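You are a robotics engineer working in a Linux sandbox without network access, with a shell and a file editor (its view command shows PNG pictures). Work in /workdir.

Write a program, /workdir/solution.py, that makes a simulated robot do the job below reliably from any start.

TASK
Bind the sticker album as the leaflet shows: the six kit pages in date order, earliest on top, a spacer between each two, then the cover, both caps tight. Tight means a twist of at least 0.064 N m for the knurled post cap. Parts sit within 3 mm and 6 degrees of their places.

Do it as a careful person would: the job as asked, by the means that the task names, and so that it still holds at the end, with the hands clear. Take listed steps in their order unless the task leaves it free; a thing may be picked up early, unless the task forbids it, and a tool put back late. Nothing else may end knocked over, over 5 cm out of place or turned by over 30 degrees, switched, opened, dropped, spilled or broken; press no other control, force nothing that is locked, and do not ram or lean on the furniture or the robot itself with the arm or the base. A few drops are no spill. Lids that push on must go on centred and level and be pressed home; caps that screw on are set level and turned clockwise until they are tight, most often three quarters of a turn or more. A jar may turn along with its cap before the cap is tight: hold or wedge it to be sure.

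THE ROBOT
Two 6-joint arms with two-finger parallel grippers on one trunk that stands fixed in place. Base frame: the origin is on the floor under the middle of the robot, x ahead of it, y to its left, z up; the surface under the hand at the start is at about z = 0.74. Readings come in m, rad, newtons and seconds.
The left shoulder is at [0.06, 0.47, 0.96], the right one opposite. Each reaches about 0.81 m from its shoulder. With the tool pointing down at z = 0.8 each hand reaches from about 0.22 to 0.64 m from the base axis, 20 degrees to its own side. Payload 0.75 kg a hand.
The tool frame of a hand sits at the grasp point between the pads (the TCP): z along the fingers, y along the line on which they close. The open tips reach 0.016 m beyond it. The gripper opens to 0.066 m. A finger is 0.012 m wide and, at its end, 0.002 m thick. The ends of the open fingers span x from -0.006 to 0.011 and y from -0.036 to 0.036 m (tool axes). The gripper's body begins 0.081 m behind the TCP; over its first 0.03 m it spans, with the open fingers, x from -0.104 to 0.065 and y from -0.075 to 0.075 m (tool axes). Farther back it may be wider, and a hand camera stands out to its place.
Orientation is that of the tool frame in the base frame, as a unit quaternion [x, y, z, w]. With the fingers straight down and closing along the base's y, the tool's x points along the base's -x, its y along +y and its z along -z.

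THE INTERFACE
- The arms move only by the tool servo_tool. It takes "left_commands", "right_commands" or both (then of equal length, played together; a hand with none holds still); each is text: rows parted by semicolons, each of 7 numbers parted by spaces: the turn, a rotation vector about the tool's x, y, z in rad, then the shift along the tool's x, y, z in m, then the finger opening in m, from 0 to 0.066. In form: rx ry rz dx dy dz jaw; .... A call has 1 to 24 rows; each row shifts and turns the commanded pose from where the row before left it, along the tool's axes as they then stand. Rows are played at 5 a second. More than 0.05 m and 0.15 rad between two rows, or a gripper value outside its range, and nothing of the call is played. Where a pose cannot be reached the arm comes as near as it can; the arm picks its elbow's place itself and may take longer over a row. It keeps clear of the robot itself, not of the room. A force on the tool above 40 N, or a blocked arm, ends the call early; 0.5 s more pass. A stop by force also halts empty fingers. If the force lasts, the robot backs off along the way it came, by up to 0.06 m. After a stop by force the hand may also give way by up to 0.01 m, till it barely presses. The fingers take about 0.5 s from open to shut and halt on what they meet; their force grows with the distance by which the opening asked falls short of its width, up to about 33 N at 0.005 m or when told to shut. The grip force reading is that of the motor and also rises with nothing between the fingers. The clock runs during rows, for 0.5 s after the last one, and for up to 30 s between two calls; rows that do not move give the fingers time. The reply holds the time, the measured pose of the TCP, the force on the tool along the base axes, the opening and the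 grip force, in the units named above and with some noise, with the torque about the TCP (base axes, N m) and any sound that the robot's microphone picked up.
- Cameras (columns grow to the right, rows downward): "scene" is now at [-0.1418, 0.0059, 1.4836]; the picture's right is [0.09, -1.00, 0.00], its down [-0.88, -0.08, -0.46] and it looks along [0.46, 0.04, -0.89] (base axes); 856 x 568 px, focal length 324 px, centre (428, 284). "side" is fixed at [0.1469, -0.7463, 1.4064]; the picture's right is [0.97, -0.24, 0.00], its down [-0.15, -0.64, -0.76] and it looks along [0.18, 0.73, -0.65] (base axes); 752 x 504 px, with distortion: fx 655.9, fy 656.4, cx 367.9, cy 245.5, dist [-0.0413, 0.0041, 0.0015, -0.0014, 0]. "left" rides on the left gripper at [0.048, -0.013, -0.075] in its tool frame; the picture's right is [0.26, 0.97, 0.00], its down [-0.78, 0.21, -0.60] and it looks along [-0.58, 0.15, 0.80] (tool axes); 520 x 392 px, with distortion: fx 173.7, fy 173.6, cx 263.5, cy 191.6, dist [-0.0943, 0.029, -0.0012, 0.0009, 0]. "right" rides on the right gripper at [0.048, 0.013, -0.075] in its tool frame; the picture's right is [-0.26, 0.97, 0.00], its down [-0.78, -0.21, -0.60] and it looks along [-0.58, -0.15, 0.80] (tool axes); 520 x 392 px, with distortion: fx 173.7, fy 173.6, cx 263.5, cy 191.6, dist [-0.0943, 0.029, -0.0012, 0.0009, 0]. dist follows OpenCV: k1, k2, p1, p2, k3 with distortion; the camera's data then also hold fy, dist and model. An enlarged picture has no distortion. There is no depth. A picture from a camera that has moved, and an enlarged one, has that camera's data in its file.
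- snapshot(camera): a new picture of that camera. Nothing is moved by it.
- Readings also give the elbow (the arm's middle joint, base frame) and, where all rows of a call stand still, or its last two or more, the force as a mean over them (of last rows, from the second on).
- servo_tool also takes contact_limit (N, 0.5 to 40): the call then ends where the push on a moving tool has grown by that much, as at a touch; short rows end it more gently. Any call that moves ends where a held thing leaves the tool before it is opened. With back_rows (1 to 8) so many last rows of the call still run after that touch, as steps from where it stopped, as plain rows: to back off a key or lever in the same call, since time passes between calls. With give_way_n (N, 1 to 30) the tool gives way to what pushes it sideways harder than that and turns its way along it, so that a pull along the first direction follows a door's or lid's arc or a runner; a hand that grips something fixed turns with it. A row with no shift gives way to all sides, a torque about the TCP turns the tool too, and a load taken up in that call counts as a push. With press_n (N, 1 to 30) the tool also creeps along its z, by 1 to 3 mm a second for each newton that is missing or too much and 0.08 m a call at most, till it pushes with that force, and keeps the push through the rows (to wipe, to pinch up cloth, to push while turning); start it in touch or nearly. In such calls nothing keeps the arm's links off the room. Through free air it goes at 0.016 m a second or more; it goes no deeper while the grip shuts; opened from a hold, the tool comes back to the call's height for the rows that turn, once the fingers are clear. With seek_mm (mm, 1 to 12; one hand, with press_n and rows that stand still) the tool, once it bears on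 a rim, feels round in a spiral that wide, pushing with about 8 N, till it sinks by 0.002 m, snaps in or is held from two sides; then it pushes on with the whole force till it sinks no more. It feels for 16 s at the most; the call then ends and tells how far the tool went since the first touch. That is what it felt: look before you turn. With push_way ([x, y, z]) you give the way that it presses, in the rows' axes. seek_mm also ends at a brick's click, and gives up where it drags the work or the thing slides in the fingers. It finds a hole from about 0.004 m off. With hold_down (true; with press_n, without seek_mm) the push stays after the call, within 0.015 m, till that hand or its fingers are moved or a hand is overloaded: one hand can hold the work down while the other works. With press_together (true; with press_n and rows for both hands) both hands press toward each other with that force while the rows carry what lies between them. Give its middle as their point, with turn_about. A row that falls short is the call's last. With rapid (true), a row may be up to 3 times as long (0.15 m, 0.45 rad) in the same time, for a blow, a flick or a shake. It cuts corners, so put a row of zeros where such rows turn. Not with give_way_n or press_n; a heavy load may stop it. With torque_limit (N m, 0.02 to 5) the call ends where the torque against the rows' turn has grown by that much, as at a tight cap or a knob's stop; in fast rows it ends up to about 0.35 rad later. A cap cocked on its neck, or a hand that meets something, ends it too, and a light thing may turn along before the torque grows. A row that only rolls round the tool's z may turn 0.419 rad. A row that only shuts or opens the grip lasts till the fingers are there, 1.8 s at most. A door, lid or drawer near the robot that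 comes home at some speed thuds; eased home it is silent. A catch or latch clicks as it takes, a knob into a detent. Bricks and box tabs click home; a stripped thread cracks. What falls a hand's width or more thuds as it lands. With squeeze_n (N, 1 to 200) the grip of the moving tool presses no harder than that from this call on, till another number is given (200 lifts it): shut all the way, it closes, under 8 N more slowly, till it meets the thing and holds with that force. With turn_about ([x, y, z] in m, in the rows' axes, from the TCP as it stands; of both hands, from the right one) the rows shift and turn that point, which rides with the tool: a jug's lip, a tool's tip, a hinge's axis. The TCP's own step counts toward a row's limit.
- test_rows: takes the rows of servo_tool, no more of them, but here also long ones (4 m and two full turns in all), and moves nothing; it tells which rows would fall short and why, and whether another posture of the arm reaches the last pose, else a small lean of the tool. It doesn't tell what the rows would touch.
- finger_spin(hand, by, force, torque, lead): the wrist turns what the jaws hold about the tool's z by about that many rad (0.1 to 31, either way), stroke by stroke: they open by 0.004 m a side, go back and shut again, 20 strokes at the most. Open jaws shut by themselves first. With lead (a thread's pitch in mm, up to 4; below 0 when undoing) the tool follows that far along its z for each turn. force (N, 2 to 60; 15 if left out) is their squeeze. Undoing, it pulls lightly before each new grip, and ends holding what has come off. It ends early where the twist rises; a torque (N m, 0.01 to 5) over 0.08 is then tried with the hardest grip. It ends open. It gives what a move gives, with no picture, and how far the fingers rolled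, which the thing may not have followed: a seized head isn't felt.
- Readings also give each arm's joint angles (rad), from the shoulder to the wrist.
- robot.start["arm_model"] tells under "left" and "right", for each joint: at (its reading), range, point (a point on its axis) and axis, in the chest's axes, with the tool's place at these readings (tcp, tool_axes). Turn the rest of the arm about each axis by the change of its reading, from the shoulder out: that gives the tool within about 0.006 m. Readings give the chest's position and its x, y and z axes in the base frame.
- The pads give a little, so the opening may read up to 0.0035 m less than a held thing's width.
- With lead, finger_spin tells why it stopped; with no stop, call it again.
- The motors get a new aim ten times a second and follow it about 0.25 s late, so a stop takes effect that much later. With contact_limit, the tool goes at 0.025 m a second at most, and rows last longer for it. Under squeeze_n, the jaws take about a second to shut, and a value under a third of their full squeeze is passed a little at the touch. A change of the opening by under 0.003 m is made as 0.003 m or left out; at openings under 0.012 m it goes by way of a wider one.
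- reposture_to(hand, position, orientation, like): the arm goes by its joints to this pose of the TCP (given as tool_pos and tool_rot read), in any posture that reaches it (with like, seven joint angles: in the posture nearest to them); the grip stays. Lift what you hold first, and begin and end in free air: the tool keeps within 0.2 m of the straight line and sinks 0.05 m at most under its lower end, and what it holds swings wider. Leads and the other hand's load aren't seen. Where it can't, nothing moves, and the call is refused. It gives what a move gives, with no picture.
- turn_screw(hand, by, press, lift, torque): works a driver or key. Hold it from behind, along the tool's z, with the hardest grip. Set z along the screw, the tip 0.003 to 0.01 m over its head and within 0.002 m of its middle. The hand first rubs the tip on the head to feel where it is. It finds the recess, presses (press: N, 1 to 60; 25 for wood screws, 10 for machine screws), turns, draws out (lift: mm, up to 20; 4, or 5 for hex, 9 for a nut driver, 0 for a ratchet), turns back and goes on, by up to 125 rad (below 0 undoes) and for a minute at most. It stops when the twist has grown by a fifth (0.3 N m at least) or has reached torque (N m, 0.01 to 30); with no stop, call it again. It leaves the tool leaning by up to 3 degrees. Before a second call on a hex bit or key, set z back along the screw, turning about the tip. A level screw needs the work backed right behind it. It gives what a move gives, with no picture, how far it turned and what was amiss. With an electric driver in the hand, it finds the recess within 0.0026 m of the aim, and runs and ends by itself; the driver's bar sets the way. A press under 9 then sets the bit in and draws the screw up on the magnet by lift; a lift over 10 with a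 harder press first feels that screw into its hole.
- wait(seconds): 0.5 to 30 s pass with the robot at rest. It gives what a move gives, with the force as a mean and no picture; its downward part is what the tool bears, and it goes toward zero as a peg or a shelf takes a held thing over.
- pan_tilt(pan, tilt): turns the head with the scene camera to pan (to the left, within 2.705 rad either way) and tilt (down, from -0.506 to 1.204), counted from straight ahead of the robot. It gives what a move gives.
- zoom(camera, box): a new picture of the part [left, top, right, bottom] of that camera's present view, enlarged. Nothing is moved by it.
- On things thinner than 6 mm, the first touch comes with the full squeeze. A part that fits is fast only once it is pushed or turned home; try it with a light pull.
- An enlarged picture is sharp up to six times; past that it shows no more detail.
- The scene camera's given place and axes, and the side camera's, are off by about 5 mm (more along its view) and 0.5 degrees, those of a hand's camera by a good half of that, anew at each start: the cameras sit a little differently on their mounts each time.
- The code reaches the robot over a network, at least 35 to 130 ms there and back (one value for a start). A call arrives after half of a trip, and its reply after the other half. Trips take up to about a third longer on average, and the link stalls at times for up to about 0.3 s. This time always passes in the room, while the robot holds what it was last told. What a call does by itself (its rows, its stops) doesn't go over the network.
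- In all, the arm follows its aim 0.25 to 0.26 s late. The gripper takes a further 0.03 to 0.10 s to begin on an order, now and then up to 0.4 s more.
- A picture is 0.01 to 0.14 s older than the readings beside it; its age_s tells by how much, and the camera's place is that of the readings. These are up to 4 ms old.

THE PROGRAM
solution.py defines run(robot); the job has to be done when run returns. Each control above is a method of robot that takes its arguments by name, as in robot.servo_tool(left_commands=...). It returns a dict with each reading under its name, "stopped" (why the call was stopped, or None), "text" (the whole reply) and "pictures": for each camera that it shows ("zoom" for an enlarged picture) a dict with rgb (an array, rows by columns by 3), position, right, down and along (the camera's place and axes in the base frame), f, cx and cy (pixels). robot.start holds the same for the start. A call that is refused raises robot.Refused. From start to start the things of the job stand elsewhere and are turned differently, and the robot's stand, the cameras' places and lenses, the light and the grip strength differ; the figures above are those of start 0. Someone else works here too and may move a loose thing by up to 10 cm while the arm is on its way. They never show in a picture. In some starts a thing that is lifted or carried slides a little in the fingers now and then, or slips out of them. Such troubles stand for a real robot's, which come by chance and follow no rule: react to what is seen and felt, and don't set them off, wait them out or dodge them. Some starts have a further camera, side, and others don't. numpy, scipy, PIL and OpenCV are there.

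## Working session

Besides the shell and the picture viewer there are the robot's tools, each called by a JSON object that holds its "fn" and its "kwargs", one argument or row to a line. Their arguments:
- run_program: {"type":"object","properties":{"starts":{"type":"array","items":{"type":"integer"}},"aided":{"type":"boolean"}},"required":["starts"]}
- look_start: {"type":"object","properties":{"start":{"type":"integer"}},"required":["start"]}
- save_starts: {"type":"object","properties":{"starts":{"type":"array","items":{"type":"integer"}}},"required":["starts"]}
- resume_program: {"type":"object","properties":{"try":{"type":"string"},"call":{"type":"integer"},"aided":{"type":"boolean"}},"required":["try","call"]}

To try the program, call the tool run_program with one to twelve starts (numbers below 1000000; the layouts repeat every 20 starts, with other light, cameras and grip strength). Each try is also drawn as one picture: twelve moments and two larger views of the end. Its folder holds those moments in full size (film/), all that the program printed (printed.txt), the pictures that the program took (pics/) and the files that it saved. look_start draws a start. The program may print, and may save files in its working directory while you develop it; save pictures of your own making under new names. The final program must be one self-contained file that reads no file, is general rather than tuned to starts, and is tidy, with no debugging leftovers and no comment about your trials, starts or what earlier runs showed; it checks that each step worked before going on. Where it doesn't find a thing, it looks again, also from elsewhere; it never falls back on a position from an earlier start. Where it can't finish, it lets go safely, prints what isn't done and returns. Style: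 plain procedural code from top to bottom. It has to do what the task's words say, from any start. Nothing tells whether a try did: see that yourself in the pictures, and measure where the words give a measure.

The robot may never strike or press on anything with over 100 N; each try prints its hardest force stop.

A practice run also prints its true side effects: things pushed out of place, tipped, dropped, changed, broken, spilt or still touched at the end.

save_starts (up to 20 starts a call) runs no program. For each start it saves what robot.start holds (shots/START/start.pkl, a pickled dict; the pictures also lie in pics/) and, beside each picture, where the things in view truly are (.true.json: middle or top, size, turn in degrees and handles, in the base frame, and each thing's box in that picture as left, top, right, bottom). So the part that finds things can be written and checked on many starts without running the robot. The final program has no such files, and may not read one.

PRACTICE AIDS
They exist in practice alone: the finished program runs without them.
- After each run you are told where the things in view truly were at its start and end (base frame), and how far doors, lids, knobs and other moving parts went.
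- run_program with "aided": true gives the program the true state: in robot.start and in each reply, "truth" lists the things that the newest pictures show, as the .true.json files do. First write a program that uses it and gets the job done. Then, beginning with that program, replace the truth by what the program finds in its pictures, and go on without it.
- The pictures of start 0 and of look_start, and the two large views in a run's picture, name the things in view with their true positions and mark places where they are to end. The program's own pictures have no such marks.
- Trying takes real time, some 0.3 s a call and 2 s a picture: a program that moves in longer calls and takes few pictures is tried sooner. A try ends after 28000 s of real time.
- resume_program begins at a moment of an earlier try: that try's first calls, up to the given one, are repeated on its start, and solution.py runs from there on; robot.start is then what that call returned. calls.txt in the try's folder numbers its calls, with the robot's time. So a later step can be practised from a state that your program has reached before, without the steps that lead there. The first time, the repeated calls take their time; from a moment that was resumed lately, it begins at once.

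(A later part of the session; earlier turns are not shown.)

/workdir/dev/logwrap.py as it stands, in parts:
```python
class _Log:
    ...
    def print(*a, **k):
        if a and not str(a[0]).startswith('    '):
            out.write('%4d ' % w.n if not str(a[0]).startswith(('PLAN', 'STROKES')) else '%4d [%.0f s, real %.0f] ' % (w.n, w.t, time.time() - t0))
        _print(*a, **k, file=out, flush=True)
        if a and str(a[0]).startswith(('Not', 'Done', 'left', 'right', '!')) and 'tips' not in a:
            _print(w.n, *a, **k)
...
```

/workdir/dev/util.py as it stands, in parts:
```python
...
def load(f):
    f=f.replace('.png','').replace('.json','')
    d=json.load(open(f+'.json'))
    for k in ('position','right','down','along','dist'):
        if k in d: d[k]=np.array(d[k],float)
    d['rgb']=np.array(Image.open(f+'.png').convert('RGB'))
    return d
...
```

```bash
cd /workdir && cat dev/pic.py dev/replay.py dev/util.py; python dev/pic.py 021_start0 710,714,752,834 1
```

```text
"""pic.py RUN calls(comma) [scale]: the pictures taken at these calls"""
import sys; sys.path.insert(0,'/workdir/dev'); import replay,util
F=replay.Fake(sys.argv[1]); cs=[int(x) for x in sys.argv[2].split(',')]
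fs=[F.files[min(k for k in F.files if k>=c)] for c in cs]; print([f.split('/')[-1] for f in fs])
util.sheet(fs,min(len(fs),3),'tmp/a.png',float(sys.argv[3]) if len(sys.argv)>3 else 1)
"""replay.py RUN pics(comma) [source]: feed a logged run to the code; draw the last fit on the given pictures."""
import sys,pickle,glob,os,io,contextlib; sys.path.insert(0,'/workdir/dev'); os.chdir('/workdir')
import util, numpy as np, cv2
class End(BaseException): pass
class Fake:
    class Refused(Exception): pass
    def __init__(s,run,last=10**9):
        s.start,L=pickle.load(open(f'runs/{run}/log.pkl','rb')); s.L=[e for e in L if e[1]!='note']; s.i=0; s.last=last
        fs=util.piclist(run); s.files={}
        if os.path.exists(f'runs/{run}/pics/000_left.png'): s.start['pictures']={n:util.load(f'runs/{run}/pics/000_{n}.png') for n in ('left','right','scene')}
        else: fs=fs[len(fs)-sum(e[1] in('snapshot','zoom') for e in s.L):]
        for e in s.L:
            if e[1] in('snapshot','zoom') and fs: s.files[e[0]]=fs.pop(0)
        s.num=0
    def note(s,*a): pass
    def __getattr__(s,name):
        def g(**kw):
            j=s.i
            while j<len(s.L) and s.L[j][1]!=name: j+=1
            if j>=len(s.L): raise End()
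            if j!=s.i: print('!! skipped',j-s.i,'calls to reach',name)
            e=s.L[j]; s.i=j+1; r=dict(e[3]); r['pictures']={}
            if e[0] in s.files:
                f=s.files[e[0]]; s.num=int(os.path.basename(f).split('_')[0])
                if s.num>s.last: raise End()
                p=util.load(f); p['num']=s.num; r['pictures']={'zoom' if name=='zoom' else kw['camera']:p}
            return r
        return g
def load_code(src):
    text=open(src).read().split('\n\nclass _Log:')[0]; G={}; exec(compile(text,src,'exec'),G); return G
def replay(run,want,src='solution.py',hook=None,size=760,last=None):
    G=load_code(src); draws={}
    view_of,fit_edges=G['view_of'],G['fit_edges']
    def vo(p): v=view_of(p); v['num']=p.get('num',0); return v
    def fe(views,edges,T,*a,**k):
        out=fit_edges(views,edges,T,*a,**k)
        for v in views:
            if v.get('num') in want:
                k=size/v['rgb'].shape[1]
                if v['num'] not in draws: draws[v['num']]=cv2.resize(v['rgb'].astype(np.uint8),None,fx=k,fy=k,interpolation=cv2.INTER_CUBIC); cv2.putText(draws[v['num']],str(v['num']),(5,20),0,.7,(255,255,0),2)
                im=draws[v['num']]
                for e,s,f in zip(edges,out[2],out[3]):
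                    if s:
                        a,b=((G['project'](v,G['apply'](out[0],[e[:3]-e[3:6],e[:3]+e[3:6]]))+.5)*k*16-8).round().astype(int)
                        if abs(np.r_[a,b]).max()<40000: cv2.line(im,tuple(a),tuple(b),(0,255,0) if f else (255,0,0),1,cv2.LINE_AA,4)
        return out
    G['view_of'],G['fit_edges']=vo,fe
    if hook: hook(G)
    try: G['run'](Fake(run,last or (max(want) if want else 10**9)))
    except End: pass
    return draws
if __name__=='__main__':
    want=[int(x) for x in sys.argv[2].split(',')] if len(sys.argv)>2 and sys.argv[2]!='-' else []
    d=replay(sys.argv[1],want,*sys.argv[3:4])
    if d: util.sheet([d[k] for k in want if k in d],2,'tmp/a.png')
import json, numpy as np, cv2, glob, pickle
from PIL import Image
from scipy.spatial.transform import Rotation as Rot
def load(f):
    f=f.replace('.png','').replace('.json','')
    d=json.load(open(f+'.json'))
    for k in ('position','right','down','along','dist'):
        if k in d: d[k]=np.array(d[k],float)
    d['rgb']=np.array(Image.open(f+'.png').convert('RGB'))
    return d
def camR(p): 
    R=np.array([p['right'],p['down'],p['along']]).T
    u,s,vt=np.linalg.svd(R); return u@vt
def proj(p,X,R=None,t=None):
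    R=camR(p) if R is None else R; t=p['position'] if t is None else t
    c=(np.asarray(X,float)-t)@R
    x,y=c[...,0]/c[...,2],c[...,1]/c[...,2]
    if 'dist' in p:
        k1,k2,p1,p2,k3=p['dist']; r=x*x+y*y; g=1+r*(k1+r*(k2+r*k3))
        x,y=x*g+2*p1*x*y+p2*(r+2*x*x), y*g+p1*(r+2*y*y)+2*p2*x*y
    return np.stack([p['f']*x+p['cx'],p.get('fy',p['f'])*y+p['cy']],-1)
def ortho(p,x0,x1,y0,y1,z,res,R=None,t=None):
    xs=np.arange(x1,x0,-res); ys=np.arange(y1,y0,-res)
    X=np.stack(np.broadcast_arrays(xs[:,None],ys[None,:],z),-1)
    uv=proj(p,X,R,t).astype(np.float32)-0.5
    return cv2.remap(p['rgb'],uv[...,0],uv[...,1],cv2.INTER_LINEAR)
def sheet(ims,cols,path,scale=1):
    ims=[Image.fromarray(m) if isinstance(m,np.ndarray) else Image.open(m).convert('RGB') for m in ims]
    if scale!=1: ims=[m.resize((int(m.size[0]*scale),int(m.size[1]*scale)),Image.LANCZOS) for m in ims]
    w=max(m.size[0] for m in ims);h=max(m.size[1] for m in ims)
    W=Image.new('RGB',(w*cols,h*((len(ims)+cols-1)//cols)))
    for i,m in enumerate(ims): W.paste(m,((i%cols)*w,(i//cols)*h))
    W.save(path)
def grid(im,x1,y1,res,x0,y0,step=0.01):
    im=im.copy()
    for x in np.arange(np.ceil(x0/step)*step,x1,step):
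        r=int((x1-x)/res); cv2.line(im,(0,r),(8,r),(255,255,0)); cv2.putText(im,'%d'%round(x*1000),(10,r+4),0,0.35,(255,255,0))
    for y in np.arange(np.ceil(y0/step)*step,y1,step):
        c=int((y1-y)/res); cv2.line(im,(c,0),(c,8),(255,255,0)); cv2.putText(im,'%d'%round(y*1000),(c-12,20),0,0.35,(255,255,0))
    return im
def piclist(run): return [f for f in sorted(glob.glob(f'runs/{run}/pics/*.png'),key=lambda f:int(f.split('/')[-1].split('_')[0])) if not f.split('/')[-1].startswith('000')]
['764_right.png', '768_right.png', '808_right.png', '892_right.png']
```

View /workdir/tmp/a.png

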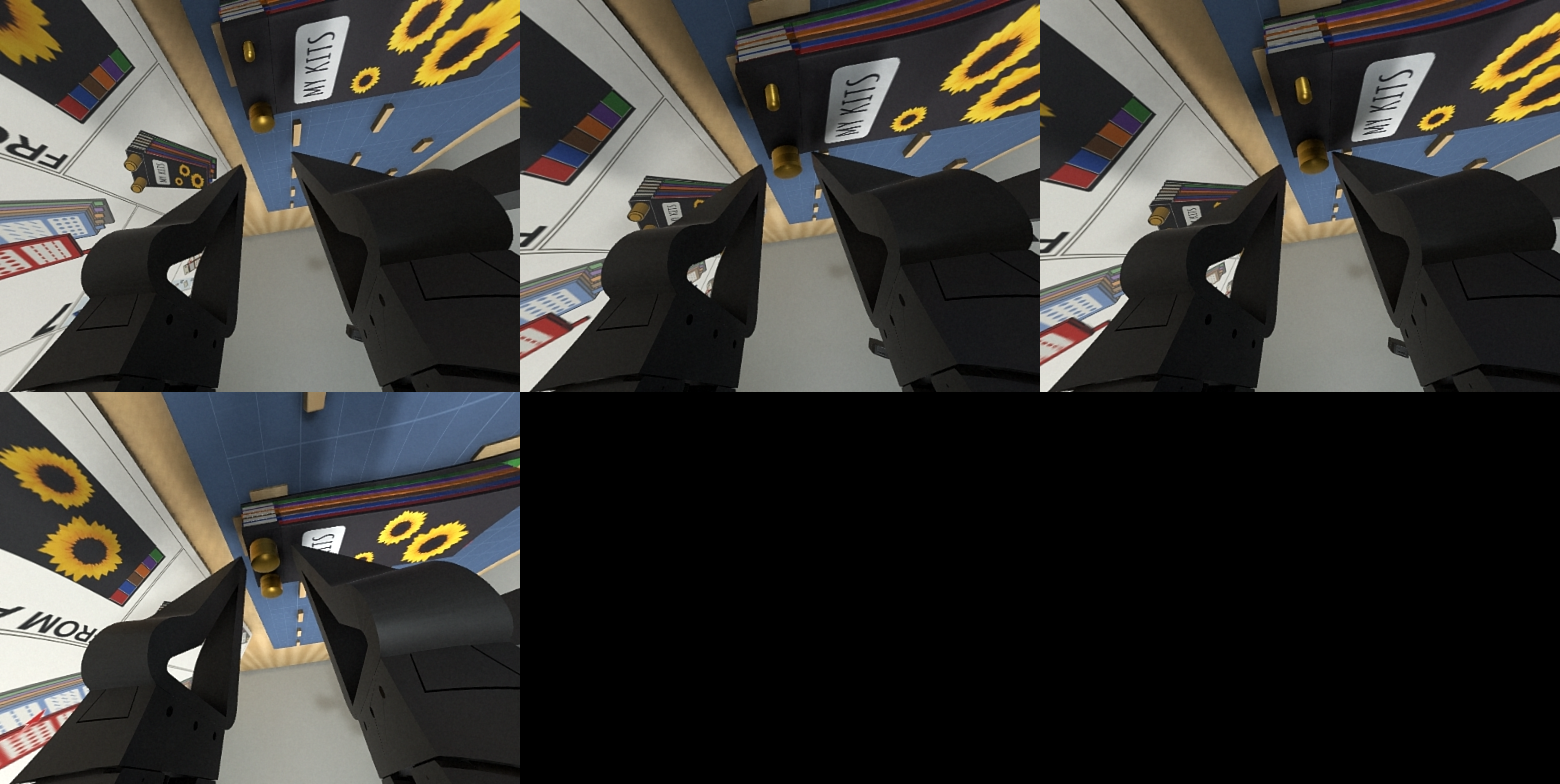

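```bash
cd /workdir && cat > dev/an17.py <<'E'
"""an17.py RUNS: line-up scatter and taps against wrist distance"""
import sys,re,pickle,numpy as np
for run in sys.argv[1:]:
    st,L=pickle.load(open(f'runs/{run}/log.pkl','rb')); R={n:r for n,_,_,r in L}
    cur=None; out=[]
    for l in open(f'runs/{run}/debug.txt'):
        m=re.match(r'\s*(\d+) \[.*PLAN (.*?) (left|right) cost (\S+) x (\S+) pitch (\d+) (\w*)',l)
        if m: cur=dict(name=m[2],arm=m[3],cost=m[4],x=m[5],pitch=m[6],miss=[],d=[],taps=0,ok=0); out.append(cur); continue
        m=re.match(r'\s*(\d+)\s+lined False \[(.*)\]',l)
        if m and cur:
            cur['miss'].append([float(v) for v in m[2].split()][:3]); q=R[int(m[1])][cur['arm']+'_joint angles']; cur['d'].append(0.6058*np.cos(q[3]/2))
        if cur and ' TAP ' in l and ('0.0045' in l or '0.0055' in l): cur['taps']+=1
        if cur and ('SEATED' in l or 'STROKES' in l): cur['ok']=1
    for c in out:
        if c['miss']: print(run[-7:],'%-9s %-5s x%5s p%3s d %.3f n %2d taps %d ok %d'%(c['name'],c['arm'],c['x'],c['pitch'],np.mean(c['d']),len(c['miss']),c['taps'],c['ok']),np.sqrt(np.mean(np.square(c['miss']),0)).round(1))
E
python dev/an17.py 021_start0 021_start6 014_start3 014_start6 | sort -t'd' -k1,1 | awk '{print}' | sed 's/  */ /g' | awk '{for(i=1;i<=NF;i++) if($i=="d") print $(i+1), $0}' | sort -n | cut -c1-110; grep -n "PLAN\|SEATED\|TAP" runs/021_start6/debug.txt | cut -c1-150 | head -12
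```

```text
0.463 _start6 brown right x -70 p 12 d 0.463 n 3 taps 1 ok 1 [0.5 0.4 1. ]
0.463 _start6 orange right x -70 p 12 d 0.463 n 4 taps 1 ok 1 [0.3 1.4 0.5]
0.467 _start0 brown right x -85 p 24 d 0.467 n 7 taps 2 ok 1 [0.8 0.5 0.3]
0.467 _start0 orange right x -85 p 24 d 0.467 n 7 taps 2 ok 1 [0.8 0.9 0.8]
0.471 _start6 purple right x -70 p 9 d 0.471 n 3 taps 1 ok 1 [1. 0.7 0.9]
0.502 _start6 green right x -70 p 0 d 0.502 n 5 taps 1 ok 1 [0.7 0.6 0.6]
0.516 _start0 blue right x -70 p 9 d 0.516 n 1 taps 1 ok 1 [0.1 0.2 0.3]
0.516 _start0 purple right x -70 p 9 d 0.516 n 4 taps 1 ok 1 [0.6 0.4 0.6]
0.526 _start0 cover right x -65 p 9 d 0.526 n 9 taps 2 ok 1 [0.9 0.7 1. ]
0.530 _start0 cap 0 right x 1 p 12 d 0.530 n 7 taps 1 ok 1 [1. 1. 0.9]
0.531 _start6 spacer 3 right x 0 p 9 d 0.531 n 7 taps 1 ok 1 [0.9 0.6 0.7]
0.543 _start6 spacer 0 right x 0 p 6 d 0.543 n 1 taps 1 ok 1 [0. 0.4 0.7]
0.544 _start0 spacer 0 right x 0 p 18 d 0.544 n 7 taps 1 ok 1 [1. 0.7 0.6]
0.546 _start0 cap 1 right x 2 p 18 d 0.546 n 5 taps 1 ok 1 [0.5 0.9 0.8]
0.546 _start0 spacer 2 right x 0 p 18 d 0.546 n 9 taps 1 ok 1 [1. 1. 0.9]
0.548 _start0 spacer 0 right x 0 p 18 d 0.548 n 6 taps 1 ok 1 [0.7 0.6 0.8]
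0.552 _start6 spacer 2 right x 0 p 3 d 0.552 n 4 taps 1 ok 1 [1. 0.8 1.5]
0.565 _start0 green left x -115 p 33 d 0.565 n 6 taps 1 ok 1 [0.7 1. 1. ]
0.565 _start0 spacer 3 right x 0 p 12 d 0.565 n 5 taps 1 ok 1 [1.1 0.9 1. ]
0.568 _start0 spacer 4 right x 0 p 12 d 0.568 n 4 taps 1 ok 1 [0.9 0.7 1.5]
0.575 _start0 red left x -100 p 30 d 0.575 n 7 taps 1 ok 0 [0.5 1.1 1.1]
0.576 _start0 red left x -100 p 30 d 0.576 n 4 taps 1 ok 0 [0.6 0.6 2. ]
0.576 _start0 red left x -100 p 30 d 0.576 n 7 taps 1 ok 0 [1. 1.1 1.2]
0.576 _start0 red left x -100 p 30 d 0.576 n 8 taps 0 ok 0 [0.6 1.4 1.9]
0.576 _start0 red left x -100 p 30 d 0.576 n 9 taps 1 ok 0 [0.9 0.9 2.1]
0.579 _start0 red left x -100 p 30 d 0.579 n 10 taps 1 ok 1 [0.8 0.7 2.1]
6:  12 [11 s, real 30] PLAN green left cost 17.2 x -70 pitch 0 (array([-0.15, -0.06,  0.  ]), -90)
23:  33 [52 s, real 103] PLAN green right cost 4.0 x -70 pitch 0 direct yaws -89 0
49:  54 TAP green 0 0.0045 [-1.3  0.3 34.7  0.1  0.2 -0. ] [-1.3  0.6 36.1  0.2 -0.8 -0.1] [-3.3 -3.   1.1]
50:  58 SEATED green 54 1.00 [ 0.   0.7 -0.1  0.2  0.   0.1]
51:  58 [99 s, real 192] PLAN spacer 3 right cost 0.5 x 0 pitch 9 direct yaws 0 0
79:  88 TAP spacer 3 0 0.0045 [-0.7 -1.3 33.8 -0.1  0.2 -0. ] [-1.3 -1.  33.7 -0.1  0.3 -0. ] [-5.1 -4.3  1.1]
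80:  92 SEATED spacer 3 12 0.35 [ 0.   0.5 -3.  -0.2 -0.5 -0.2]
84: 103 SEATED spacer 3 34 0.89 [ 0.  -0.4 -1.  -0.6 -0.7 -0.6]
85: 103 [157 s, real 327] PLAN purple right cost 0.2 x -70 pitch 9 direct yaws 0 0
109: 122 TAP purple 0 0.0045 [-0.9 -0.4 34.2 -0.1  0.2  0. ] [-1.2 -0.1 34.5 -0.   0.2 -0. ] [-0.1 -0.8  0.8]
110: 126 SEATED purple 54 1.00 [ 0.   0.1  0.6  0.1  0.  -0.1]
111: 126 [187 s, real 387] PLAN spacer 0 right cost 0.5 x 0 pitch 6 direct yaws 0 0
```

```bash
cd /workdir && cat dev/plan_test.py dev/cap_plan_test.py dev/state.py; sed -n '80,85p' runs/021_start6/debug.txt | cut -c1-200; sed -n '72,79p' runs/021_start6/debug.txt | cut -c1-200; grep -n "cap score" runs/021_start6/debug.txt; grep "spacer 2 \[" runs/021_start6/debug.txt | cut -c1-900 | tail -3
```

```text
import sys,pickle,time,json; sys.path.insert(0,'dev')
import replay,util; G=replay.load_code('solution.py'); globals().update(G)
def make(k):
    st=pickle.load(open('shots/%d/start.pkl'%k,'rb')); t=json.load(open('shots/%d/pics/000_scene.true.json'%k))
    t=t if isinstance(t,list) else t.get('things',t)
    bx,by=[x for x in t if 'board' in x['name']][0]['centre'][:2]
    W={n:flat(bx+.129,by+y,.757) for n,y in zip(['brown','green','red','orange','purple','blue','cover'],[.308,.22,.132,.044,-.22,-.308,-.132])}
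    for i,y in enumerate([.3,.21,.12,-.21,-.3]): W['spacer %d'%i]=flat(bx-.1,by+y,.757)
    job=dict(arms=[make_arm(st,n) for n in('left','right')],board=flat(bx,by,.749),back=flat(bx+.129,by-.044,.749),bound={},risers=list(W.items()))
    for i,x in enumerate([x for x in t if 'cap' in x['name']]): W['cap %d'%i]=flat(*x['centre'][:2],.749)
    job['parts']=W; return job
if __name__=='__main__':
  for k in map(int,sys.argv[1:]):
    job=make(k); out=[]; G['print']=lambda *a: out.append(' '.join(str(x) for x in a[1:]).replace('array','').replace('direct','').replace('cost ','c').replace('pitch ','p').replace('spacer ','s').replace('left','L').replace('right','R'))
    def bind(job,wanted,goal):
        for _ in range(3):
            names=[n for n in job['parts'] if n.split()[0]==wanted]
            try: name,arm,T,grip,target,direct=plan_carry(job,names,goal)
            except Unfinished as e: out.append('!!!'+str(e)); return
            if direct: del job['parts'][name]; job['bound'][name if name in PAGES else name+' b']=goal; return
            job['parts'][name]=target
    t=time.time(); [bind(job,*s) for s in G['steps'](job)]; print(k,job['board'][:2,3],'%.1fs'%(time.time()-t),' | '.join(out))
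import sys; sys.path.insert(0,'dev')
from plan_test import *
for k in map(int,sys.argv[1:]):
    job=make(k); job['posts']=job['back']; job['bound']={'cover':raised(job['back'],.027)}
    job['parts']={n:T for n,T in job['parts'].items() if n.startswith('cap')}
    print(k, job['board'][:2,3])
    for side in (1,-1):
        post=job['posts']@flat(0,side*HOLE_Y,0.035); t=time.time()
        name,*_=plan_carry(job,list(job['parts']),post); del job['parts'][name]
        arm,grip,yaws=plan_strokes(job,post)
        q=arm['q']; Q=[]
        for y in yaws:
            for _ in range(3): q=joints_at(arm,flat(*post[:3,3],y)@grip,q)
            Q.append(q)
        print('      q', (np.array(Q)[[0,len(Q)//2,-1]]/DEG).round(0).tolist(), '%.1fs'%(time.time()-t))
"""state.py RUN [call]: replay a run with its own code, write the job as it was when call+1 was asked for to tmp/state_RUN.py"""
import sys,pickle,base64,zlib,io,contextlib; sys.path.insert(0,'/workdir/dev'); import replay
run=sys.argv[1]; last=int(sys.argv[2]) if len(sys.argv)>2 else 10**9
G=replay.load_code(f'runs/{run}/solution.py'); F=replay.Fake(run); F.L=[e for e in F.L if e[0]<=last]
keep={}
park=G['park']
def p(job,arm): keep['job']=job; return park(job,arm)
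G['park']=p; G['print']=lambda *a,**k:None
send=G['send']
def s(job,arm,aims,**o):
    if F.i>=len(F.L): raise replay.End()
    return send(job,arm,aims,**o)
G['send']=s
try: G['run'](F)
except replay.End: pass
job=dict(keep['job']); job.pop('robot')
import numpy as np
job['wide']={k:{**v,'rgb':np.zeros(v['rgb'].shape,np.uint8)} for k,v in job['wide'].items()}
print(F.i,len(F.L),list(job['parts']),list(job['bound']))
open(f'tmp/state_{run}.py','w').write('\n\ndef saved_job(robot):\n    import pickle, base64, zlib\n    return {**pickle.loads(zlib.decompress(base64.b64decode(%r))), "robot": robot}\n'%base64.b64encode(zlib.compress(pickle.dumps(job))))
  92 SEATED spacer 3 12 0.35 [ 0.   0.5 -3.  -0.2 -0.5 -0.2]
  94   look right 0.68 False 0 (0, [(49, 40), (34, 27)]) moved [-0.4  0.   0.4  0.1 -0.3  0.2] sd [0.27 0.11 0.16 0.07 0.21 0.04]
  96   look right 0.61 False 0 (0, [(42, 36), (32, 23)]) moved [-0.1 -0.1  0.2 -0.1 -0.3 -0.1] sd [0.16 0.09 0.13 0.07 0.19 0.05]
 100   sunk [ 0.5  1.9  1.6  0.5 -0.4  0.1] extra 5.5 [-5.  -4.1  6.8]
 103 SEATED spacer 3 34 0.89 [ 0.  -0.4 -1.  -0.6 -0.7 -0.6]
 103 [157 s, real 327] PLAN purple right cost 0.2 x -70 pitch 9 direct yaws 0 0
  82   lined False [ 0.8 -1.  -0.2 -0.1  0.   0.3]
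  83   lined False [-0.4 -0.5  1.5  0.1  0.2 -0.2]
  84   look right 0.62 False 0 (0, [(51, 46), (39, 28)]) moved [-0.  -0.1  0.2 -0.  -0.4 -0. ] sd [0.11 0.08 0.11 0.05 0.19 0.02]
  85   grip 0.82 [-0.   0.   0.1  0.1  0.1  0.1]
  85   lined True [-0.9 -0.6  0.8  0.2  0.2 -0.1]
  87   look right 0.59 False 0 (0, [(47, 41), (35, 24)]) moved [ 0.1  0.2  0.1 -0.1 -0.5 -0. ] sd [0.08 0.08 0.11 0.05 0.21 0.03]
  88   grip 0.78 [-0.  -0.  -0.1  0.   0.1 -0. ]
  88 TAP spacer 3 0 0.0045 [-0.7 -1.3 33.8 -0.1  0.2 -0. ] [-1.3 -1.  33.7 -0.1  0.3 -0. ] [-5.1 -4.3  1.1]
3:  12 cap score 0.67657995
4:  12 cap score 0.56877327
20:  33 cap score 0.6245353
21:  33 cap score 0.5576208
215: 241 cap score 0.63940525
216: 241 cap score 0.5539034
  12     cover [ 129.1 -132.     8. ] [-0. -0. -0.];  12     spacer 0 [-99.9 210.    8. ] [ 0. -0.  0.];  12     spacer 1 [ -99.9 -299.9    8. ] [ -0.   0. 180.];  12     spacer 2 [ -99.8 -209.9    8. ] [ -0.    0.  179.9];  12     spacer 3 [-99.8 300.    8. ] [ -0.  -0. 180.];  12     spacer 4 [-99.8 120.    8. ] [ 0. -0.  0.];  12     orange [129.1  44.    8. ] [0. 0. 0.];  12     red [129.  131.9   8. ] [-0.  0. -0.];  12     brown [129.  307.9   8. ] [-0.  0. -0.];  12     blue [ 129.1 -308.     8. ] [0. 0. 0.];  12     green [129.  219.9   8. ] [-0.  0. -0.];  12     purple [ 129.1 -220.     8. ] [ 0. -0.  0.];  12     cap 0 [-105.  -80.    0.] [0. 0. 0.];  12     cap 1 [-104.  -10.    0.] [0. 0. 0.];
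  33     cover [ 128.8 -132.     8. ] [-0.  0.  0.];  33     spacer 0 [ -99.9 -209.9    8. ] [-0. -0.  0.];  33     spacer 1 [-99.8 210.    8. ] [ 0. -0.  0.];  33     spacer 2 [ -99.8 -299.9    8. ] [ -0.    0.  179.9];  33     spacer 3 [-99.9 120.    8. ] [ 0. -0.  0.];  33     spacer 4 [-99.8 300.    8. ] [ 0. -0. -0.];  33     spacer 5 [228.7 -31.9   7.7] [-0.9  0.   5.6];  33     spacer 6 [227.8 -16.    6.8] [-0.9 -0.   5.6];  33     orange [129.  44.   8.] [-0.  0.  0.];  33     red [129.  131.9   8. ] [-0.  0. -0.];  33     brown [129.1 307.9   8. ] [-0.  0. -0.];  33     blue [ 129.1 -308.     8. ] [0. 0. 0.];  33     purple [ 129.1 -220.1    8. ] [0. 0. 0.];  33     green [-145.4  -59.4    0. ] [ -0.    0.  -89.8];  33     cap 0 [-105.  -80.    0.] [0. 0. 0.];  33     cap 1 [-104.  -10.    0.] [0. 0. 0.];
 241     cover [ 128.9 -132.     8. ] [-0.  0.  0.]; 241     spacer 0 [-99.8 300.    8. ] [ 0. -0. -0.]; 241     spacer 1 [-99.8 210.1   8. ] [ 0. -0.  0.]; 241     spacer 2 [228.7 -31.9   7.7] [-0.9  0.   5.6]; 241     spacer 3 [227.8 -16.    6.8] [-0.9 -0.   5.6]; 241     brown [128.5  44.3   8. ] [ 0.  0. -0.]; 241     red [129. 132.   8.] [-0.  0. -0.]; 241     blue [ 129.1 -308.     8. ] [0. 0. 0.]; 241     cap 0 [-105.  -80.    0.] [0. 0. 0.]; 241     cap 1 [-104.  -10.    0.] [0. 0. 0.];
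```

```bash
cd /workdir && cat dev/an9.py dev/an11.py; python dev/an9.py 021_start0 left 425 436; python dev/an9.py 021_start0 left 496 506;  python dev/an9.py 021_start0 left 27 38
```

```text
import sys,pickle; sys.path.insert(0,'dev')
import replay,util; globals().update(replay.load_code('solution.py'))
np.set_printoptions(linewidth=200,suppress=True,precision=0)
F=replay.Fake(sys.argv[1]); name=sys.argv[2]; lo,hi=(int(sys.argv[3]),int(sys.argv[4])) if len(sys.argv)>3 else (0,9999)
arm=make_arm(F.start,name); aim=arm['aim']; qc=arm['q']
def f(v): return ' '.join('%4d'%round(x) for x in v)
for n,call,kw,r in F.L:
    if call=='servo_tool' and name+'_commands' in kw:
        rows=[[float(x) for x in row.split()] for row in kw[name+'_commands'].split(';')]
        Q=[qc]
        for row in rows: aim=aim@pose(row[3:6],row[:3]); Q.append(joints_for(arm,aim,Q[-1]))
        q0=arm['q']; note_readings(arm,r); qc=Q[-1]
        if lo<=n<=hi: print('%3d %2d rows | last row'%(n,len(rows)),f((Q[-1]-Q[-2])*1e3),'| dq',f((arm['q']-q0)*1e3),'| q-cmd',f((arm['q']-qc)*1e3),'| F',f(arm['force']), 'z %.0f'%(arm['read'][2,3]*1e3), r['stopped'][:30] if r['stopped'] else '')
        if r['stopped']: aim=arm['read']; qc=arm['q']
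import sys,pickle; sys.path.insert(0,'dev')
import replay,util; globals().update(replay.load_code('solution.py'))
np.set_printoptions(linewidth=200,suppress=True,precision=0)
F=replay.Fake(sys.argv[1]); name=sys.argv[2]; lo,hi=(int(sys.argv[3]),int(sys.argv[4])) if len(sys.argv)>3 else (0,9999)
arm=make_arm(F.start,name); aim=arm['aim']; qc=arm['q']
def f(v,p='%4.0f'): return ' '.join(p%x for x in v)
qr0=qc
for n,call,kw,r in F.L:
    if name+'_tool_pos' in r: 
        qr=np.array(r[name+'_joint angles'])[JOINTS]; note_readings(arm,r)
    if call=='reposture_to' and kw['hand']==name: aim=pose(kw['position'],Rotation.from_quat(kw['orientation']).as_matrix()); qc=joints_for(arm,aim,qr)
    if call=='servo_tool' and name+'_commands' in kw:
        rows=[[float(x) for x in row.split()] for row in kw[name+'_commands'].split(';')]
        Q=[qc]
        for row in rows: aim=aim@pose(row[3:6],row[:3]); Q.append(joints_for(arm,aim,Q[-1]))
        if lo<=n<=hi: print('%3d %2d | dcmd'%(n,len(rows)),f((Q[-1]-qc)*1e3),'| dq',f((qr-qr0)*1e3),'| q-cmd',f((qr-Q[-1])*1e3),'| ik-q',f((arm['q']-qr)*1e3,'%3.0f'),'| p-cmd',f(gap(arm['read'],aim)[:3]*1e3,'%5.1f'), r['stopped'][:30] if r['stopped'] else '')
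        qc=Q[-1]; qr0=qr
        if r['stopped']: aim=arm['read']; qc=arm['q']
425  5 rows | last row    3    9    7   -8  -12   10 | dq    3   27    6  -13  -23   27 | q-cmd   -3   30  -58   24   29  -23 | F   -1   -1    1 z 807 
427  5 rows | last row    3    9    6   -8  -12   10 | dq    3   -5   22    3  -23   12 | q-cmd   -2   28  -53   26   24  -20 | F    0   -1    1 z 804 
428  6 rows | last row    3    9    6   -8  -12   10 | dq   -3    2   -5    3    2   -3 | q-cmd   -4   31  -57   30   25  -22 | F    0   -1    1 z 804 
429  6 rows | last row    3    9    6   -8  -12   10 | dq    1   -1    8   -5   -4    3 | q-cmd   -4   32  -50   26   22  -19 | F   -1    2    2 z 802 
430  6 rows | last row    3    9    6   -8  -12   10 | dq   -2   -9    6    3   -4   -4 | q-cmd   -6   23  -43   29   17  -23 | F    1   -3    1 z 806 
432  5 rows | last row   -1    3   -3    2    1   -1 | dq    3   16  -20    2    9    1 | q-cmd    1   24  -38   14   18  -18 | F    1    0    1 z 802 
434  5 rows | last row   -1    1    2    0   -3    1 | dq   -1    9    1    7   -7    0 | q-cmd    3   29  -50   21   21  -19 | F   -3    6    2 z 796 
436  6 rows | last row    3    8    8   -8  -13   10 | dq  -21   19 -118   80  103  -81 | q-cmd   -3   35  -70   26   36  -22 | F    0    0    2 z 813 
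496  5 rows | last row    3    8    7   -8  -12   10 | dq    0   26    5   -8  -22   21 | q-cmd   -4   21  -41   27   20  -19 | F    1   -1    1 z 811 
498  5 rows | last row    3    9    6   -8  -12   10 | dq    0   -2   24   -7  -25   18 | q-cmd   -6   13  -21   28    8  -13 | F    1   -2    0 z 805 
499  6 rows | last row    3    9    6   -8  -12   10 | dq    5    0  -12   -9   10    4 | q-cmd   -2    9  -24   21   13   -7 | F    1    0    1 z 810 
500  6 rows | last row    3    9    6   -8  -12   10 | dq   -2   17  -24    9    5  -13 | q-cmd   -3   24  -45   27   18  -18 | F    0   -1    0 z 806 
501  6 rows | last row    3    9    6   -8  -12   10 | dq    4    4   -7   -7    8    3 | q-cmd    2   31  -55   21   27  -16 | F   -1    1    1 z 806 
502  5 rows | last row    3    9    6   -8  -12   10 | dq   -6  -21   45    3  -28    6 | q-cmd   -3   13  -15   23    3  -10 | F    1   -2    0 z 805 
503  6 rows | last row    3    9    6   -8  -12   10 | dq   -1   12  -36    8   19   -8 | q-cmd   -4   23  -46   30   19  -17 | F    1   -1    1 z 809 
504  6 rows | last row    3    9    6   -8  -12   10 | dq    3   -2    5   -5   -2   -1 | q-cmd   -2   21  -44   27   18  -19 | F    1    0    1 z 809 
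505  6 rows | last row    3    9    6   -8  -12   10 | dq   -1   -6   14    0   -6    8 | q-cmd   -3   16  -32   27   13  -11 | F    0   -1    0 z 808 
 27  5 rows | last row    3    9    6   -8  -12   10 | dq   -2   24    1   -3  -22   20 | q-cmd   -3   16  -33   25   14  -18 | F    0    0    0 z 808 
 29  5 rows | last row    3    9    6   -8  -12   10 | dq   -1    4    8  -18  -17   24 | q-cmd   -3   13  -25   25    8  -14 | F    1   -1    0 z 805 
 30  6 rows | last row    3    9    6   -8  -12   10 | dq   -1    1   -5   -4    5    2 | q-cmd   -4   13  -26   23   11  -12 | F    1   -2    1 z 806 
 31  6 rows | last row    3    9    6   -8  -12   10 | dq    2    0    0    0    0   -3 | q-cmd   -2   12  -25   23   12  -14 | F    0    0    1 z 807 
 32  6 rows | last row    3    9    6   -8  -12   10 | dq   -1    1   -4    1    0   -4 | q-cmd   -2   13  -29   25   12  -18 | F    0   -2    0 z 807 
 34  6 rows | last row    3    9    6   -8  -12   10 | dq   -2    4   -9   11    2   -8 | q-cmd   -2   17  -37   26   14  -19 | F    1   -2    1 z 807 
 35  6 rows | last row    3    9    6   -8  -12   10 | dq   -2   -6   12   -2   -4    8 | q-cmd   -3   12  -27   25   10  -13 | F    1   -1    0 z 807 
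 37  5 rows | last row    0    2    3   -1   -3    2 | dq    1   13    0   -7  -13    7 | q-cmd   -2   15  -29   22    9  -13 | F    0   -2    0 z 799 
```

```bash
cd /workdir && python dev/an11.py 021_start0 left 414 436 | cut -c1-200; python dev/an11.py 021_start0 left 0 16 | cut -c1-200; python dev/an11.py 021_start0 right 600 660 | cut -c1-200 | tail -12
```

```text
415 16 | dcmd 1138  991 -568 -648 -614 1583 | dq 1117  991 -569 -641 -618 1564 | q-cmd   -3    1   18    7   -5   -2 | ik-q  -0   0   0   1  -3  -2 | p-cmd  -3.1   4.8  -6.6 
417  6 | dcmd    0  114   16 -103 -107  133 | dq    2  120    3  -94  -89  123 | q-cmd   -2    7    6   16   13  -12 | ik-q   0  -1   1  -3  -1   4 | p-cmd  -2.7   5.8  -5.6 
419  5 | dcmd   -4   40   20  -48  -34   51 | dq    2   42   11  -61  -40   67 | q-cmd    4    9   -4    3    7    4 | ik-q  -0   1  -1   1   1   0 | p-cmd  -1.5   0.5  -3.8 
420  2 | dcmd    0    0    0    0    0    0 | dq   -2    0    5   -2   -6   -2 | q-cmd    2    9    1    1    1    2 | ik-q   0   1  -1   0   1  -0 | p-cmd  -2.0   1.5  -5.2 
421  3 | dcmd    1  -71   11   35   26  -44 | dq    0  -33    7   44   27  -52 | q-cmd    0   47   -2   10    3   -6 | ik-q  -1  -0  -1   3  -2  -2 | p-cmd  -4.7   5.9 -23.3 
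423  8 | dcmd  176  514 -1133  277  620 -307 | dq  168  482 -1128  274  617 -313 | q-cmd   -8   15    3    7   -0  -12 | ik-q   1   0  -0  -0   1   2 | p-cmd   1.9   4.5 -11.1 
425  5 | dcmd   -1   20   32  -14  -42   27 | dq    3   26    7  -13  -24   28 | q-cmd   -4   21  -22    8   18  -11 | ik-q   1   1  -1   0   1   1 | p-cmd   0.6   2.6  -7.1 
427  5 | dcmd    1   -4   18    1  -19    9 | dq    4   -4   20    2  -21   12 | q-cmd   -2   20  -20    9   17   -8 | ik-q  -0  -0   0   1  -1   1 | p-cmd  -0.5   1.9  -7.5 
428  6 | dcmd   -1   -1   -0   -1    1   -1 | dq   -4    2   -6    4    0   -3 | q-cmd   -5   23  -26   14   15   -9 | ik-q   0   0   1  -0   1   0 | p-cmd   0.6   2.2  -8.2 
429  6 | dcmd    1   -1    1   -1    0    0 | dq    2    0    9   -6   -2    2 | q-cmd   -4   24  -18    9   13   -8 | ik-q  -0  -0   1   1  -1   2 | p-cmd   0.3   3.0 -10.6 
430  6 | dcmd    0   -1   -1    0    1   -1 | dq   -2   -9    5    2   -3    0 | q-cmd   -6   16  -12   11    9   -7 | ik-q   0  -1   2   2  -2  -2 | p-cmd   0.9   2.9  -7.7 
432  5 | dcmd   -3   16  -28   17    8   -3 | dq    4   14  -19    5    7   -2 | q-cmd    1   14   -3   -1    8   -6 | ik-q  -1   1   0  -2  -0   1 | p-cmd  -0.8   3.1  -8.7 
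434  5 | dcmd   -3    4   14   -0  -11    0 | dq    0    9    4    4   -7    3 | q-cmd    4   19  -13    3   12   -3 | ik-q  -1   1  -3   1  -0  -2 | p-cmd  -2.3   0.7  -8.3 
436  6 | dcmd  -15   17 -107   75   95  -78 | dq  -21   16 -112   80   98  -82 | q-cmd   -2   18  -18    8   15   -7 | ik-q  -1   4  -9   1   5  -1 | p-cmd  -0.0   2.1  -6.4 
  1  9 | dcmd -855 -644  696   -3 -106 -855 | dq -860 -625  693   11 -112 -865 | q-cmd   -5   19   -3   14   -6  -10 | ik-q   1   0   1   1  -2  -1 | p-cmd   3.0  -1.7  -3.3 
  3  2 | dcmd    0    0    0    0    0    0 | dq   -3    2    2    2   -1    0 | q-cmd   -4    2    1    1    1    1 | ik-q   1  -0   0  -1  -1   0 | p-cmd  -0.6   0.7  -0.9 
 14 13 | dcmd 1019  770 -265 -842 -714 1668 | dq 1014  770 -257 -829 -718 1656 | q-cmd   -9    1    9   14   -3  -11 | ik-q  -0   1  -1   2   0  -3 | p-cmd  -0.9   5.2  -4.4 
 16  6 | dcmd    7  150   79 -331 -146  350 | dq   12  155   79 -346 -143  367 | q-cmd   -4    7   10   -1    1    5 | ik-q  -0   0  -1   1  -0  -1 | p-cmd  -1.8   5.2  -5.1 
634 14 | dcmd  820 1082 -826 -131 -349  888 | dq  817 1067 -808 -129 -347  880 | q-cmd   -4    2   16    2   -3  -12 | ik-q  -0  -1  -1  -1   0   1 | p-cmd  -2.3  -4.3  -5.1 
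636  5 | dcmd    0   97   47  -12 -136   22 | dq   -2   99   24   -6 -123   23 | q-cmd   -6    4   -7    7   10  -11 | ik-q  -0  -0  -1  -1  -1   0 | p-cmd   1.5  -1.6  -0.1 
639  5 | dcmd    4   37    3   -6  -35   10 | dq    7   33   11   -8  -45   17 | q-cmd   -3    1    1    5    0   -4 | ik-q   1   0  -1  -1   3   1 | p-cmd  -0.3  -0.6  -0.4 
640  2 | dcmd    0    0    0    0    0    0 | dq    4    4    0   -9    0    7 | q-cmd    1    5    1   -4    0    3 | ik-q   0   1   1  -1  -1   1 | p-cmd  -1.1  -0.8  -2.9 
641  3 | dcmd    6  -69   -0    1   33   -2 | dq    5  -26    6    0   30   -2 | q-cmd    0   48    7   -5   -3    3 | ik-q   0   1  -1  -0   1   1 | p-cmd  -7.0  -6.8 -26.1 
644  5 | dcmd  123  172 -425   -1  295   93 | dq  122  131 -422    7  298   82 | q-cmd   -1    6   10    3   -0   -8 | ik-q  -0  -2   3  -2  -4   2 | p-cmd  -2.3  -3.0  -6.6 
647  5 | dcmd    0   21   25    5  -39    5 | dq    0   26    7   -2  -24    4 | q-cmd   -1   12   -8   -3   14   -9 | ik-q  -0   1  -3  -0   3  -1 | p-cmd   0.0  -2.4  -3.9 
650  5 | dcmd   -3    4    9   -1  -21    3 | dq    0   -6   19   -7  -33   14 | q-cmd    1    2    2   -9    3    3 | ik-q   1   1   1  -0  -0   1 | p-cmd  -0.8  -1.7  -2.4 
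651  6 | dcmd   -2    4   -7    3    7   -7 | dq   -7    6   -8   14    7  -21 | q-cmd   -4    4    1    2    3  -12 | ik-q   1  -1  -1  -1  -0   0 | p-cmd   0.3  -2.0  -2.0 
654  6 | dcmd    1    1   -2   -3    3    3 | dq    4    0    5  -12   -2   16 | q-cmd   -0    3    8   -8   -2    2 | ik-q  -0  -1   1   0  -3  -2 | p-cmd  -0.2  -2.6  -3.5 
657  4 | dcmd   -1   11  -15    0  -12   -4 | dq    0   12  -12    3   -5    1 | q-cmd    0    4   11   -5    5    7 | ik-q   0  -2   1   1  -1   0 | p-cmd  -2.6  -3.6  -4.5 
660  4 | dcmd   -1    3   16   -3   -3   -3 | dq    0    3    3   -1   -9   -7 | q-cmd    1    3   -2   -3   -1    3 | ik-q  -0   0   0   1   1   0 | p-cmd  -0.0   0.0  -1.6 
```

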